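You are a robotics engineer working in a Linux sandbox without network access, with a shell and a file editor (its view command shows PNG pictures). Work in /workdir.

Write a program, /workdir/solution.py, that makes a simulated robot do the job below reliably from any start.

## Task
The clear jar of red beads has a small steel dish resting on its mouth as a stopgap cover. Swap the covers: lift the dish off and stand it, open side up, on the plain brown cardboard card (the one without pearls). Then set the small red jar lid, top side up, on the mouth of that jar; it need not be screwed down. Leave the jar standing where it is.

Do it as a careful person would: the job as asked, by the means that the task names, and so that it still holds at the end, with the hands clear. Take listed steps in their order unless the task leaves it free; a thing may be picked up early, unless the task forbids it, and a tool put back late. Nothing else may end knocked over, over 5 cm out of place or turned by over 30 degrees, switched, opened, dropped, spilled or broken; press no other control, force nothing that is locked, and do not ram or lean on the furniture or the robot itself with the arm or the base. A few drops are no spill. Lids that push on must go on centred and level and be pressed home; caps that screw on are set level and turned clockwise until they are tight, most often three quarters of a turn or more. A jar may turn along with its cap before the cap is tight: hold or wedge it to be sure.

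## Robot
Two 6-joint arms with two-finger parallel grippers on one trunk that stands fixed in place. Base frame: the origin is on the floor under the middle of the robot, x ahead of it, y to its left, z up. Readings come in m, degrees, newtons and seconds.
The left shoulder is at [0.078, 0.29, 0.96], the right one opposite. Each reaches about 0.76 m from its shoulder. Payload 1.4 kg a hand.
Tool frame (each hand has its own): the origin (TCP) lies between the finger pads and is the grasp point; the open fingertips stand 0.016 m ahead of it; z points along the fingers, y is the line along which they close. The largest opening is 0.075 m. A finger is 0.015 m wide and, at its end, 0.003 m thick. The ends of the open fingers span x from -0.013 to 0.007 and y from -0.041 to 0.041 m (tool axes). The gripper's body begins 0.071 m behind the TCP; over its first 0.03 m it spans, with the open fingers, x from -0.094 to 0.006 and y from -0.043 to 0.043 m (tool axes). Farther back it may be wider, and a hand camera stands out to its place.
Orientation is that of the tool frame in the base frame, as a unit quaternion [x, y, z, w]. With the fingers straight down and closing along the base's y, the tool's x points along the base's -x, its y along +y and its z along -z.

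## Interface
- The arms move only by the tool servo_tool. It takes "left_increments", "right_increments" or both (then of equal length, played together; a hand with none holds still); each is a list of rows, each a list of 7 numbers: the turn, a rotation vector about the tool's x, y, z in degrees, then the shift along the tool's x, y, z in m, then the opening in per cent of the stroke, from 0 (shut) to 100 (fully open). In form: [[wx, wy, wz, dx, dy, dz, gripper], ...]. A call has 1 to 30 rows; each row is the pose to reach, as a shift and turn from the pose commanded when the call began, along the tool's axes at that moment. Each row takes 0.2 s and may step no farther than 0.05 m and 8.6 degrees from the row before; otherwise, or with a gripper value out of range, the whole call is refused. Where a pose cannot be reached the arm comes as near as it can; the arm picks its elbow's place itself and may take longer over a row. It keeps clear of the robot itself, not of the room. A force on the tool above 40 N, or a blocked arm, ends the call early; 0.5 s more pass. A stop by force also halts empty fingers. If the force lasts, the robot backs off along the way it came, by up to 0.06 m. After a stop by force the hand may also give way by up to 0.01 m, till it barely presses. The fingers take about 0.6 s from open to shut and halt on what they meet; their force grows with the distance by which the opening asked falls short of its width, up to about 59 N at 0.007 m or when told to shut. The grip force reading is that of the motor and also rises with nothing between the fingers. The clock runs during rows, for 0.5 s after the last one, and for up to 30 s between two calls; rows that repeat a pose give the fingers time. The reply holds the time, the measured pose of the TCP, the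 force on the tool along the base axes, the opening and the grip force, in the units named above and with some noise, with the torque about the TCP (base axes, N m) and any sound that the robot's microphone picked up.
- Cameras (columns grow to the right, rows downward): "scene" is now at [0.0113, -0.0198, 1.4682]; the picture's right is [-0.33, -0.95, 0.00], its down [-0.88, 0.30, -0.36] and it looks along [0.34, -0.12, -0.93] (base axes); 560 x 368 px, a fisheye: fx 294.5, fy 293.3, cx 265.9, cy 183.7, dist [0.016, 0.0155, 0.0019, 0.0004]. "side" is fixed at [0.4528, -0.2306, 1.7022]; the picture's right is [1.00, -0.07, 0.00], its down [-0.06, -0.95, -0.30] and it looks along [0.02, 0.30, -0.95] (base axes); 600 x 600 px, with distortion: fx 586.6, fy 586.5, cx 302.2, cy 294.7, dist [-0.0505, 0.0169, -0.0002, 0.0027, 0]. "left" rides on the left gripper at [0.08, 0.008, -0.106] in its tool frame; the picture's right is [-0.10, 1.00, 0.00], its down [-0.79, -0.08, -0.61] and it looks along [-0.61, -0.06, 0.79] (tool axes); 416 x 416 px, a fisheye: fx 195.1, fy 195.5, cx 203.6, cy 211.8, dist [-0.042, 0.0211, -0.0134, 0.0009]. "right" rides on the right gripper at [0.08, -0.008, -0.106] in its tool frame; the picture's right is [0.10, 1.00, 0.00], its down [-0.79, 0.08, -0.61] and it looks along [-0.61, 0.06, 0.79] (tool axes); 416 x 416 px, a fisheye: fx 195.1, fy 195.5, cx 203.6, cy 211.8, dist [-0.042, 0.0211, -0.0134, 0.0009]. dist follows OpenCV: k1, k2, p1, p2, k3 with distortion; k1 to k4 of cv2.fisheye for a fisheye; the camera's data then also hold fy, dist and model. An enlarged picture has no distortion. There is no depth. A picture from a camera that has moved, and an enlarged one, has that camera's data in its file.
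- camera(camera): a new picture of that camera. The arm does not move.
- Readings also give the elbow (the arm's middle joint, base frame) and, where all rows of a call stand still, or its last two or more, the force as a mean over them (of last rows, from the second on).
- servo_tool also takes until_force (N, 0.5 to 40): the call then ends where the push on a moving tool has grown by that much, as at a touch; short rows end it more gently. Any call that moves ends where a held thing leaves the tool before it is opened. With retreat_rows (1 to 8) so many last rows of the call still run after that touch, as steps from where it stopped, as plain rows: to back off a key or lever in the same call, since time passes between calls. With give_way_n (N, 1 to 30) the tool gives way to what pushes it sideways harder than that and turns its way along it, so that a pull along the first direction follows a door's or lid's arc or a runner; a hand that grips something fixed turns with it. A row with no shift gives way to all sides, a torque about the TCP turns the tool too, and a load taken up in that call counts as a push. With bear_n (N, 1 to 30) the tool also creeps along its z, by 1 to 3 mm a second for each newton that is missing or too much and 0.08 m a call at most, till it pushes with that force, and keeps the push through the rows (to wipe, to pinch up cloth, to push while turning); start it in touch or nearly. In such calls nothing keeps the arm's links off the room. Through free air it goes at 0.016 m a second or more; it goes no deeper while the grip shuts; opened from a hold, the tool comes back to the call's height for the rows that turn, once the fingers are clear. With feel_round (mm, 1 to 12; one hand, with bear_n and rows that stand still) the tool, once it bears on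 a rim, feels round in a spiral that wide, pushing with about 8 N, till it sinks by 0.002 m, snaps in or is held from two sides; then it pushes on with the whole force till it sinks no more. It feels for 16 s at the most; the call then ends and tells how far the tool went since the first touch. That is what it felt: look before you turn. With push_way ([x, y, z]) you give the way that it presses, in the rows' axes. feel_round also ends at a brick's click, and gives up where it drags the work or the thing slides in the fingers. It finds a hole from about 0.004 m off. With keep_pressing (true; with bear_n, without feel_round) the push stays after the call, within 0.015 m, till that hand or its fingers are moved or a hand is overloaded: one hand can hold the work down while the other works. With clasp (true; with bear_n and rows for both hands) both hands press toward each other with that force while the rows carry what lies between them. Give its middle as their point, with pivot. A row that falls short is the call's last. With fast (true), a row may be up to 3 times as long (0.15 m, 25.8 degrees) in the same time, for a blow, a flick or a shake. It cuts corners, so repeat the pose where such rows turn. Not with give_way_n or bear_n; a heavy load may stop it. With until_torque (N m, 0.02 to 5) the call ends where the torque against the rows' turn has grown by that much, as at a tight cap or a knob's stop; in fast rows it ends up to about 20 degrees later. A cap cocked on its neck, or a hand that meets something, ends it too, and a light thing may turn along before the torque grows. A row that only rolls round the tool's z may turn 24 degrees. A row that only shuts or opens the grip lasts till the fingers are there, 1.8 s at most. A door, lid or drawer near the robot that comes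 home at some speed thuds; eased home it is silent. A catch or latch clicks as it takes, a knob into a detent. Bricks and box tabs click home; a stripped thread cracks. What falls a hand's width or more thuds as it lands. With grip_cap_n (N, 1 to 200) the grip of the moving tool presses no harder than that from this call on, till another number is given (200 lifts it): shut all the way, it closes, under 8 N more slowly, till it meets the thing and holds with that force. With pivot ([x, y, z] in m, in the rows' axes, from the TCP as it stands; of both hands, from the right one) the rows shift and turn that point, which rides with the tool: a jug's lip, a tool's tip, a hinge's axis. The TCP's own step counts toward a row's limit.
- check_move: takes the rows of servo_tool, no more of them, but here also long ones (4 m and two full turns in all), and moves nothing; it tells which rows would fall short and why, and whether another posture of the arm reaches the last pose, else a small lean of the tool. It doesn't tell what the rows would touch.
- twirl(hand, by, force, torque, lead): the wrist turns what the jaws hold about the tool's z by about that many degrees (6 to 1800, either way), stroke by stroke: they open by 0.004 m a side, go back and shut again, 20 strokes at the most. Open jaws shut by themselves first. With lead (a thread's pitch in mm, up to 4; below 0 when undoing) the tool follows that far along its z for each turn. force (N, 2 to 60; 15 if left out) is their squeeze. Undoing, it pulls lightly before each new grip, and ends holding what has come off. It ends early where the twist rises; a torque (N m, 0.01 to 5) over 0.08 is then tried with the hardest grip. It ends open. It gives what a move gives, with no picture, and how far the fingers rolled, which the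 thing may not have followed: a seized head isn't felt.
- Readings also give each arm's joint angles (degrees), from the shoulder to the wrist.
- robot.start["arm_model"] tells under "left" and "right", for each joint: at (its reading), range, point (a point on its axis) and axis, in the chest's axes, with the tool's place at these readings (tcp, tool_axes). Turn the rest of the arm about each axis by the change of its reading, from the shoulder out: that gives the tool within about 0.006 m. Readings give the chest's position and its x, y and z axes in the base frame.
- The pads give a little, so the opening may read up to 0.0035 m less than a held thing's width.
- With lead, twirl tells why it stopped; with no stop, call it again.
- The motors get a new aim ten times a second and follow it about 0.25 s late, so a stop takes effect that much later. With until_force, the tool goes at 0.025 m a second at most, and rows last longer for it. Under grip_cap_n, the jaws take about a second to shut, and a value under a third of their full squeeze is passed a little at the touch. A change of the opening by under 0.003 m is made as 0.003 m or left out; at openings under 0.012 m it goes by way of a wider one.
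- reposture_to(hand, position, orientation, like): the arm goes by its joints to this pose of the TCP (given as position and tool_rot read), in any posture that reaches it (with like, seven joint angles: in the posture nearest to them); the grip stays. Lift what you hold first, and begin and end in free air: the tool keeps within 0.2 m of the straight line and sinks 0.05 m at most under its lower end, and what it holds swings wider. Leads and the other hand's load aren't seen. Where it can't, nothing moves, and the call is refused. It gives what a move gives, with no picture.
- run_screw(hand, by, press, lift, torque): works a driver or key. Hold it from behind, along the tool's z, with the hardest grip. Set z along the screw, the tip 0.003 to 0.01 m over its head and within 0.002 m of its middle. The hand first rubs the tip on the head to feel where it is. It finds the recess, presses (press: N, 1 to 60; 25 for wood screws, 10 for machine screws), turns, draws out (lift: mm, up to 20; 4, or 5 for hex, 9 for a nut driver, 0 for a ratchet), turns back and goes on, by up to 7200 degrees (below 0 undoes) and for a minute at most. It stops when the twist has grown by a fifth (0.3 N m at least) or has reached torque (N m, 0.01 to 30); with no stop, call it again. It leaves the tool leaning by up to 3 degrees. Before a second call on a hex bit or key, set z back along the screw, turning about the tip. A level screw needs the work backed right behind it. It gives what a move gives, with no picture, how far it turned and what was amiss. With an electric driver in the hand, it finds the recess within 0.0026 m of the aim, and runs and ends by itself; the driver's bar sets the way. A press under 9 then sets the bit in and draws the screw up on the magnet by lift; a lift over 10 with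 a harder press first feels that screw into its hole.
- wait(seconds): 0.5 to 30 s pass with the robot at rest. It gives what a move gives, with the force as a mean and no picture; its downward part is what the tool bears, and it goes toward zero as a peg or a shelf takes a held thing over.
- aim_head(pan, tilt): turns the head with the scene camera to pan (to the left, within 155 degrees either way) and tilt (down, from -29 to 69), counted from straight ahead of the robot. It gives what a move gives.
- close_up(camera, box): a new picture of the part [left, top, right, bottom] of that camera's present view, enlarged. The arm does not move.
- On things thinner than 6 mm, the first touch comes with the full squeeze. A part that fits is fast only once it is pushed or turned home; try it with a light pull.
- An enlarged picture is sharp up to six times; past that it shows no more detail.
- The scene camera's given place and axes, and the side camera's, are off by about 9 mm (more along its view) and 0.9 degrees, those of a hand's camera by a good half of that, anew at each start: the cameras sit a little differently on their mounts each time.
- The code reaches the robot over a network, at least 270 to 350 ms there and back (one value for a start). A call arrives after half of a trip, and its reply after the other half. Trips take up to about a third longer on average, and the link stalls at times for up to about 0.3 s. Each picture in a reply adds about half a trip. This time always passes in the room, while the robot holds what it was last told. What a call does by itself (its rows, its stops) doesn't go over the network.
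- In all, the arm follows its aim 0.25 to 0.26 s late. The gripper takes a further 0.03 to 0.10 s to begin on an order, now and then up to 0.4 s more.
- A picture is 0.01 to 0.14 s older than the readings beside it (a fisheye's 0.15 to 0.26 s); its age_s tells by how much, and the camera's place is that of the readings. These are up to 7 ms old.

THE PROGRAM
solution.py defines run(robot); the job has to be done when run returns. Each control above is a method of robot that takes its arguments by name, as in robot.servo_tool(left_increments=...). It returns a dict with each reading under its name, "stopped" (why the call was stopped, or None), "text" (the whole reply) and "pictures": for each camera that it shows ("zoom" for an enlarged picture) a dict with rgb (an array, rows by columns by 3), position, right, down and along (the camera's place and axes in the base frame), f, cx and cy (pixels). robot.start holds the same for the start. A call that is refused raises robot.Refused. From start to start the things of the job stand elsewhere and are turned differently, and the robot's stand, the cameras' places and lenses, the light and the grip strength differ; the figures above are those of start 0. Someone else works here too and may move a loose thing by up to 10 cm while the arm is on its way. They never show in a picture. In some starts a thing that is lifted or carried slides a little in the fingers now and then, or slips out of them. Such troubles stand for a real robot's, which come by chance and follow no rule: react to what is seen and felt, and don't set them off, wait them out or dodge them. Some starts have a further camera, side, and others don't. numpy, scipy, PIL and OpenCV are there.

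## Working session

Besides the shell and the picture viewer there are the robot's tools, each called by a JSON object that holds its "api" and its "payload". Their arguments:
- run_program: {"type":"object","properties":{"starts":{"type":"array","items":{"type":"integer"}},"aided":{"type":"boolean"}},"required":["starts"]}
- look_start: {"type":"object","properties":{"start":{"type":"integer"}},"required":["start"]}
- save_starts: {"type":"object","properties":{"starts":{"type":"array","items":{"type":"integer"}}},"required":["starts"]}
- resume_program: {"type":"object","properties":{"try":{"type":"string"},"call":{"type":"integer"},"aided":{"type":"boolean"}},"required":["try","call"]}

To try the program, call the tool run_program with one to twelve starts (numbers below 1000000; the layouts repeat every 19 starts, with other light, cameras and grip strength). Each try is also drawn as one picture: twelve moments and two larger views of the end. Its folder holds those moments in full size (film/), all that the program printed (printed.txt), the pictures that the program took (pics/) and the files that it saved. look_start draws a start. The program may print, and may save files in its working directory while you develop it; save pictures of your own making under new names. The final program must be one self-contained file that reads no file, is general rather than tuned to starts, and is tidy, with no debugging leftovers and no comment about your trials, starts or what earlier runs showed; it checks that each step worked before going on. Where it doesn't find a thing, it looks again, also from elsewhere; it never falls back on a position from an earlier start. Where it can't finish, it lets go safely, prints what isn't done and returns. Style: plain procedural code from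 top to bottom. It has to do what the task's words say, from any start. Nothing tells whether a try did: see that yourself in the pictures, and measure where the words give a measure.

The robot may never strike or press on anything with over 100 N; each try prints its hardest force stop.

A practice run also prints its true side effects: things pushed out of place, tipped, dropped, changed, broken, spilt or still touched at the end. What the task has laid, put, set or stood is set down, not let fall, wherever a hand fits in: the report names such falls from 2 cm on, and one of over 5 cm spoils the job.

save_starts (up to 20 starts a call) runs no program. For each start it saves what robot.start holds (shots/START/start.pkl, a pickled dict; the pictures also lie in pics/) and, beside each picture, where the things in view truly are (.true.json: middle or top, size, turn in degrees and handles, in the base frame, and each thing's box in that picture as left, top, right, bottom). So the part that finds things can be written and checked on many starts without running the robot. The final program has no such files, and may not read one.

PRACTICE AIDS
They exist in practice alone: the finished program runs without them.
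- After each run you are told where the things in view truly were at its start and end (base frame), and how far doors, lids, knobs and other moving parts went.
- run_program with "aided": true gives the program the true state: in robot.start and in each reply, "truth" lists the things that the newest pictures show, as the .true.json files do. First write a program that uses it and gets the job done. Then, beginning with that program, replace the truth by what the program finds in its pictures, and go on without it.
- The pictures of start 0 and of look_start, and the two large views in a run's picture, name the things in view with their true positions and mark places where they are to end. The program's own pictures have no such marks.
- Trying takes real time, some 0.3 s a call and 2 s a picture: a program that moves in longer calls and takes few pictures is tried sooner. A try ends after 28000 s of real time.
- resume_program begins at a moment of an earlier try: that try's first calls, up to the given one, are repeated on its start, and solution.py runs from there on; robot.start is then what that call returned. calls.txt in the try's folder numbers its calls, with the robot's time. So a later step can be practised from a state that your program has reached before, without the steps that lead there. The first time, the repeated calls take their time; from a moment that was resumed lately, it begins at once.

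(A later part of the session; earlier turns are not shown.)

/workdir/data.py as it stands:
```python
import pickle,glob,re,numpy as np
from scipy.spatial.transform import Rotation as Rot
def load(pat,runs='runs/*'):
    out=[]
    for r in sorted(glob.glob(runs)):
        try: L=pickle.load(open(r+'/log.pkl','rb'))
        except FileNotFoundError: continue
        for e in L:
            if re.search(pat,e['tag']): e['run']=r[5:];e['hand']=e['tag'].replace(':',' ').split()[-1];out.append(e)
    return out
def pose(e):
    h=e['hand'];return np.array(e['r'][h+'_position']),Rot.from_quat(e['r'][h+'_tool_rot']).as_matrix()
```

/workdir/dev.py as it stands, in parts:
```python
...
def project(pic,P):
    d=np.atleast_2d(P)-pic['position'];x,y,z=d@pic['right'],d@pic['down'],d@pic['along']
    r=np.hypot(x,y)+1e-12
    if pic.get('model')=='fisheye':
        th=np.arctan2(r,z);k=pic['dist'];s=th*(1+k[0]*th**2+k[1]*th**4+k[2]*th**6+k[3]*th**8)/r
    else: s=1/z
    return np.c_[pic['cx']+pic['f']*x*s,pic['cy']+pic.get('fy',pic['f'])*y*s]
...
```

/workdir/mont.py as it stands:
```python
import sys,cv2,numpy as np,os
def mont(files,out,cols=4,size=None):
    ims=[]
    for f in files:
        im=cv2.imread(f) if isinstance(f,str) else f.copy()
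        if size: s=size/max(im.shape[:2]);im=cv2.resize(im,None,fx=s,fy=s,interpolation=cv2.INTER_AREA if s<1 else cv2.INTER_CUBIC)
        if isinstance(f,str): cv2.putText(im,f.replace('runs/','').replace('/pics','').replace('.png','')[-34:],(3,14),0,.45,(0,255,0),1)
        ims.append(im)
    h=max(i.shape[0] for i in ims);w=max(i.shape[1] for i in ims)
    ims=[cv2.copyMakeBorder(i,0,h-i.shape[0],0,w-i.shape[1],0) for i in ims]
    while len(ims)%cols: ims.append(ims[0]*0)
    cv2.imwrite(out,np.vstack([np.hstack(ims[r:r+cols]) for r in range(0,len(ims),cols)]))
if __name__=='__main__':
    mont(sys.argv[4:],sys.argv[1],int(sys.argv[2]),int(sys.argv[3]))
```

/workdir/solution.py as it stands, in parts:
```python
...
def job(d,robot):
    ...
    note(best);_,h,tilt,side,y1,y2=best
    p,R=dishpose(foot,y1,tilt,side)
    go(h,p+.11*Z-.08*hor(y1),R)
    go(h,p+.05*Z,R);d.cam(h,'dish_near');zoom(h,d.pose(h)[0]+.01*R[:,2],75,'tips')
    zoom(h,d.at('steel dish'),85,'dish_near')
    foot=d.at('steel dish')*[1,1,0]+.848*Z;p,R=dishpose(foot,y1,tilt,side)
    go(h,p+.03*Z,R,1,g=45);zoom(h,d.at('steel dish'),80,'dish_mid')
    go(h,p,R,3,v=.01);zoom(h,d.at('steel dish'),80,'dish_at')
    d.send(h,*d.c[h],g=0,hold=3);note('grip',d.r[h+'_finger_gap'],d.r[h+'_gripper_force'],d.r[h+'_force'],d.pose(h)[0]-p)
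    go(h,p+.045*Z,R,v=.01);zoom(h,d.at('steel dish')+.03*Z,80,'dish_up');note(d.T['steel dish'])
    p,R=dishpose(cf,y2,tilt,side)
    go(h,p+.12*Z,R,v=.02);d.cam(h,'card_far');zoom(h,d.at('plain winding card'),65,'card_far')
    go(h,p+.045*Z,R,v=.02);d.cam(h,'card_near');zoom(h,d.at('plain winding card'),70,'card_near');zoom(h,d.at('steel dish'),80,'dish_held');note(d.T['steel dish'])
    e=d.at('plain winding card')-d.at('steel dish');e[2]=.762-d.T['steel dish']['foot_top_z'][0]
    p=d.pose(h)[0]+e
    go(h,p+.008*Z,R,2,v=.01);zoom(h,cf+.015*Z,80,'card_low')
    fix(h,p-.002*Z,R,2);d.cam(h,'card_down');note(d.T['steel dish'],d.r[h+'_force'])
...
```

View /workdir/pics/m1.png

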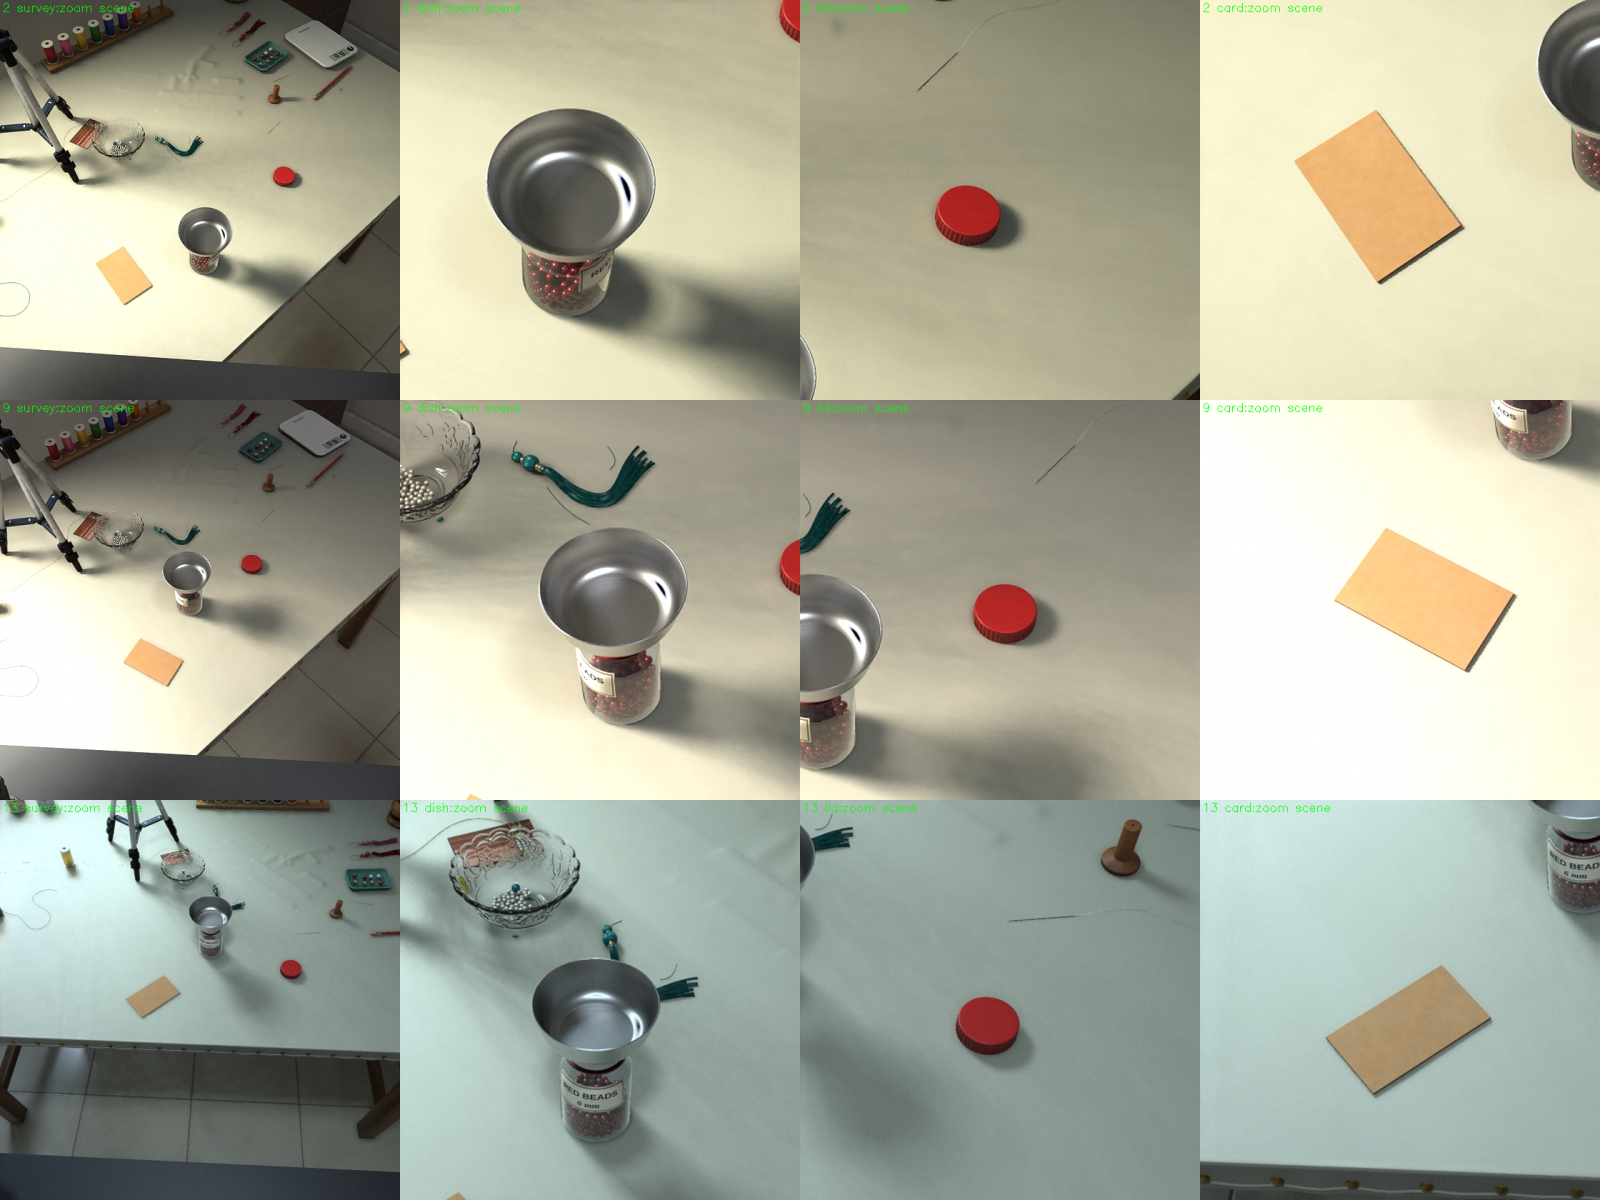

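View /workdir/pics/m2.png

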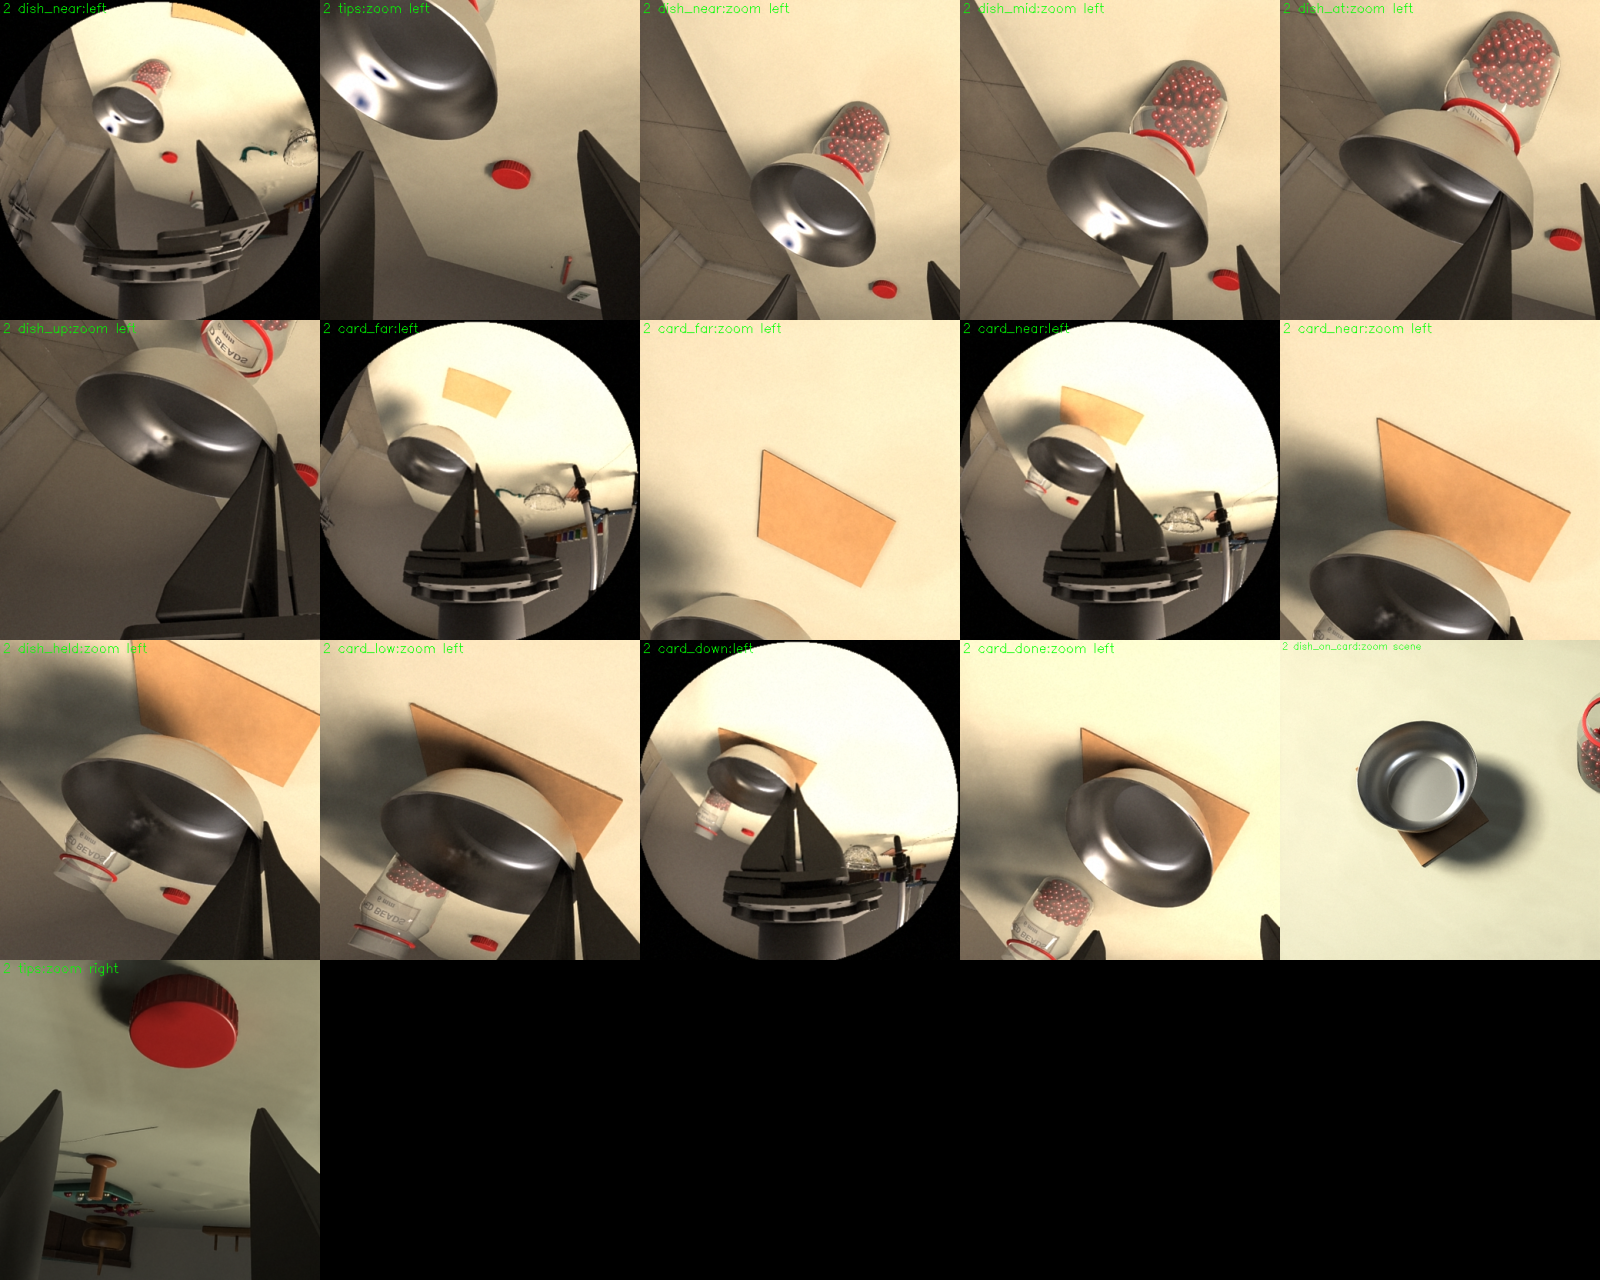

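View /workdir/pics/m3.png

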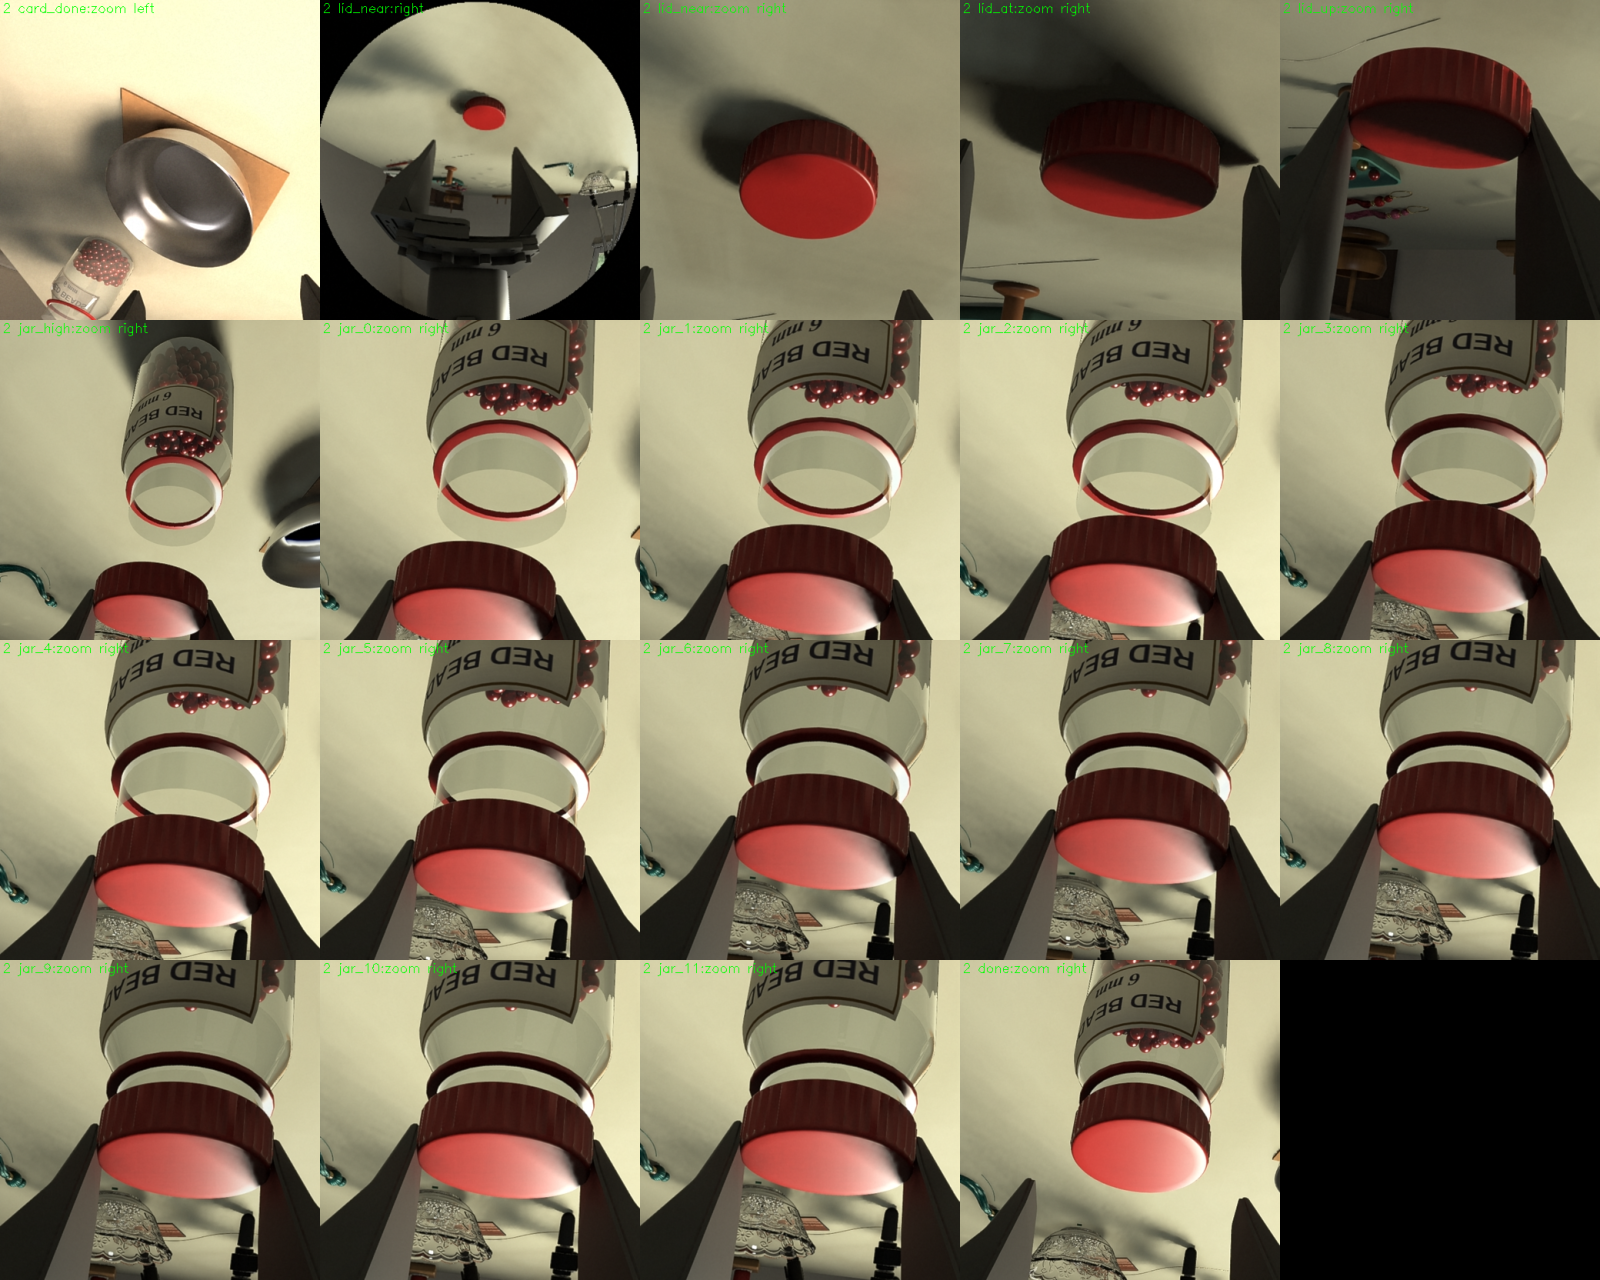

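```bash
cd /workdir; head -c 1500 runs/008_start2/calls.txt; echo; python - <<'E'
from data import *
from dev import *
import cv2
L=load('.', 'runs/008_start2')
fe=[e for e in L if e['tag']=='dish_near:left'][0]['pic']
print({k:v for k,v in fe.items() if k!='rgb'})
for e in L:
    if e['tag'].endswith('zoom left') or 'survey:zoom' in e['tag']:
        p=e['pic'];print(e['tag'],p['rgb'].shape,round(p['f'],1),round(p['cx'],1),round(p['cy'],1),'win x',np.array([-p['cx'],p['rgb'].shape[1]-p['cx']])/p['f'],'y',np.array([-p['cy'],p['rgb'].shape[0]-p['cy']])/p['f'])
ims=[]
for r,t in(('runs/008_start2','jar_1:'),('runs/008_start9','jar_1:')):
    e=load(t,r)[0];ims.append(cv2.resize(e['pic']['rgb'][100:416,60:376,::-1],None,fx=2.5,fy=2.5,interpolation=cv2.INTER_CUBIC))
cv2.imwrite('pics/m.png',np.hstack(ims))
E
grep close_up runs/008_start2/calls.txt | head -14
```

```text
1 2.7 s servo_tool
2 5.8 s servo_tool
3 7.4 s aim_head
4 7.8 s camera
5 8.3 s close_up
6 8.9 s close_up
7 9.4 s close_up
8 10.1 s close_up
9 13.7 s servo_tool
10 15.4 s servo_tool
11 15.7 s camera
12 16.3 s close_up
13 16.9 s close_up
14 18.8 s servo_tool
15 20.1 s servo_tool
16 20.5 s close_up
17 22.2 s servo_tool
18 23.5 s servo_tool
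19 23.9 s close_up
20 26.0 s servo_tool
21 28.1 s servo_tool
22 28.5 s close_up
23 31.2 s servo_tool
24 31.6 s camera
25 32.2 s close_up
26 34.1 s servo_tool
27 34.5 s camera
28 35.0 s close_up
29 35.6 s close_up
30 37.5 s servo_tool
31 37.9 s close_up
32 39.6 s servo_tool
33 40.0 s camera
34 41.8 s servo_tool
35 44.1 s servo_tool
36 45.7 s servo_tool
37 46.1 s close_up
38 48.1 s servo_tool
39 50.8 s servo_tool
40 51.2 s camera
41 51.8 s close_up
42 52.4 s close_up
43 53.0 s close_up
44 56.9 s servo_tool
45 58.9 s servo_tool
46 59.2 s camera
47 59.8 s close_up
48 60.4 s close_up
49 62.5 s servo_tool
50 63.8 s servo_tool
51 64.8 s servo_tool
52 65.9 s servo_tool
53 67.0 s servo_tool
54 67.4 s close_up
55 69.7 s servo_tool
56 72.2 s servo_tool
57 72.6 s close_up
58 76.5 s servo_tool
59 76.8 s close_up
60 78.5 s servo_tool
61 78.9 s close_up
62 80.4 s servo_tool
63 80.8 s close_up
64 82.3 s servo_tool
65 82.7 s close_up
66 84.2 s servo_tool
67 84.6 s close_up
68 86.0 s servo_tool
69 86.4 s close_up
70 87.9 s servo_tool
71 88.3 s close_up
72 89.7 s servo_tool
73 90.1 s close_up
74 91.6 s servo_tool
75 92.0 s close_up
76 93.4 s servo_tool
77 93.8 s 
{'position': array([0.3195, 0.1445, 0.9919]), 'right': array([ 0.7359,  0.6449, -0.2063]), 'down': array([ 0.4294, -0.2089,  0.8786]), 'along': array([ 0.5235, -0.7352, -0.4307]), 'f': 195.1, 'cx': 203.6, 'cy': 211.8, 'fy': 195.5, 'dist': array([-0.042 ,  0.0211, -0.0134,  0.0009]), 'model': 'fisheye', 'age_s': 0.253}
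survey:zoom scene (560, 560, 3) 578.4 292.2 291.8 win x [-0.5052  0.463 ] y [-0.5045  0.4637]
tips:zoom left (416, 416, 3) 469.6 206.6 244.0 win x [-0.4399  0.4459] y [-0.5196  0.3663]
dish_near:zoom left (416, 416, 3) 300.2 291.1 387.0 win x [-0.9697  0.4161] y [-1.2891  0.0966]
dish_mid:zoom left (416, 416, 3) 344.3 321.6 367.9 win x [-0.9341  0.2742] y [-1.0685  0.1397]
dish_at:zoom left (416, 416, 3) 371.0 349.7 291.2 win x [-0.9426  0.1787] y [-0.7849  0.3364]
dish_up:zoom left (416, 416, 3) 376.7 362.7 198.0 win x [-0.9628  0.1415] y [-0.5256  0.5787]
card_far:zoom left (416, 416, 3) 325.7 241.4 499.2 win x [-0.7412  0.5361] y [-1.5327 -0.2554]
card_near:zoom left (416, 416, 3) 374.6 301.4 434.9 win x [-0.8046  0.3059] y [-1.161  -0.0505]
dish_held:zoom left (416, 416, 3) 376.9 344.6 285.5 win x [-0.9143  0.1894] y [-0.7575  0.3462]
card_low:zoom left (416, 416, 3) 365.4 334.8 324.6 win x [-0.9163  0.2222] y [-0.8883  0.2501]
card_done:zoom left (416, 416, 3) 356.5 292.9 413.4 win x [-0.8216  0.3453] y [-1.1596  0.0073]
5 8.3 s close_up
6 8.9 s close_up
7 9.4 s close_up
8 10.1 s close_up
12 16.3 s close_up
13 16.9 s close_up
16 20.5 s close_up
19 23.9 s close_up
22 28.5 s close_up
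25 32.2 s close_up
28 35.0 s close_up
29 35.6 s close_up
31 37.9 s close_up
37 46.1 s close_up
```

View /workdir/pics/m.png

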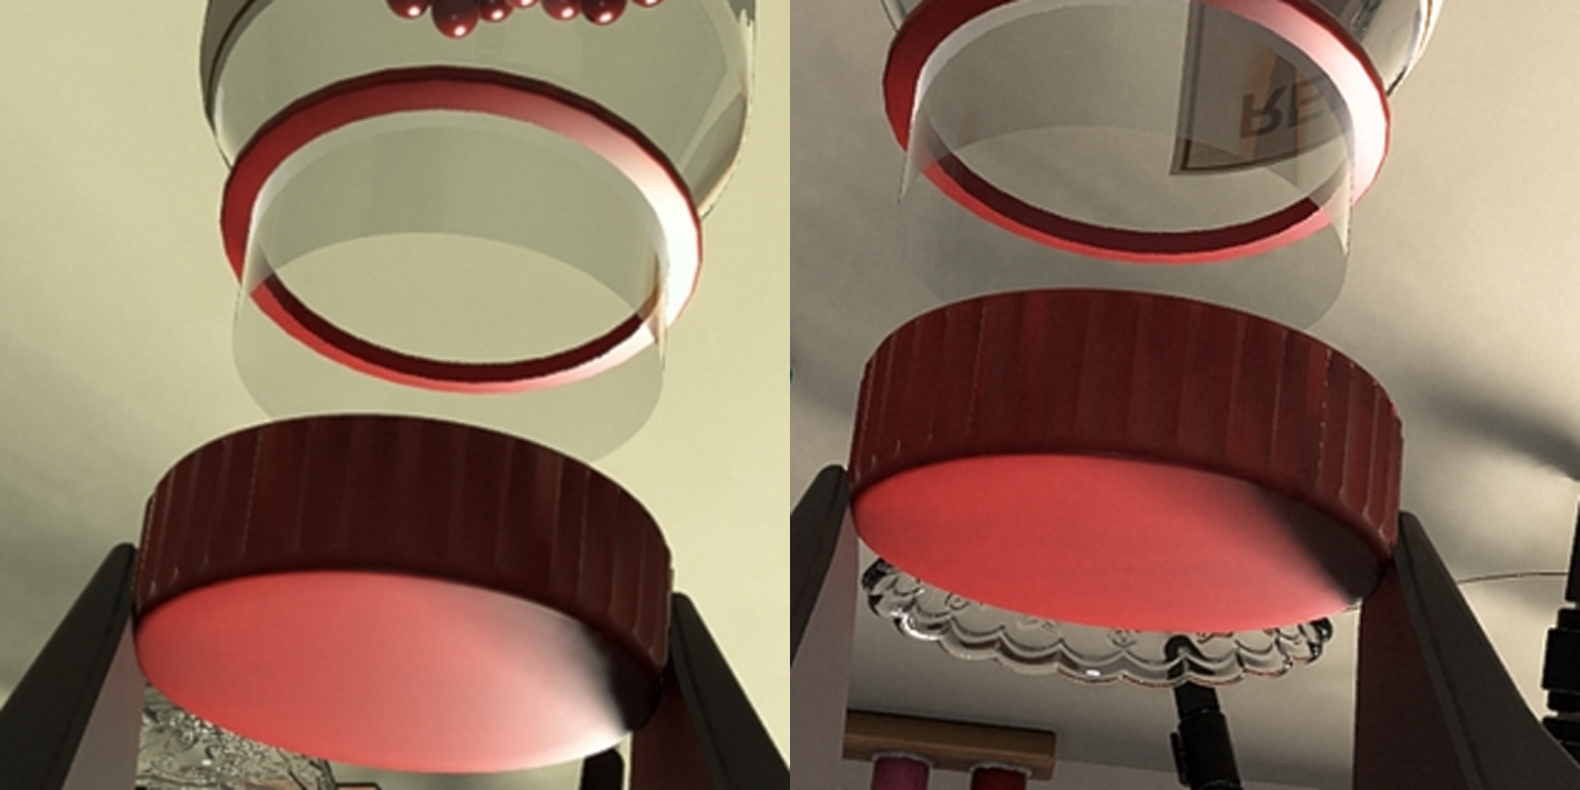

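```bash
cd /workdir; python - <<'E'
from data import *
from dev import *
from mont import mont
import cv2
ims=[]
for e in load('^tips'):
    p,R=pose(e);im=np.clip((e['pic']['rgb'][:,:,::-1]/255.)**.6*255,0,255).astype(np.uint8).copy();g=e['r'][e['hand']+'_finger_gap']/2
    for s in(1,-1):
        for L in ([[.005,s*(g+.003),.016],[.005,s*(g+.003+.3*.03),-.014]],[[-.002,s*g,.016],[-.002-.45*.03,s*g,-.014]]):
            q=project(e['pic'],p+np.array(L)@R.T).round().astype(int);cv2.line(im,tuple(map(int,q[0])),tuple(map(int,q[1])),(0,255,0),1)
    cv2.putText(im,e['run']+e['hand'],(3,16),0,.55,(0,255,0),1);ims.append(im)
mont(ims,'pics/m.png',3,520);print(len(ims))
E
```

```text
10
```

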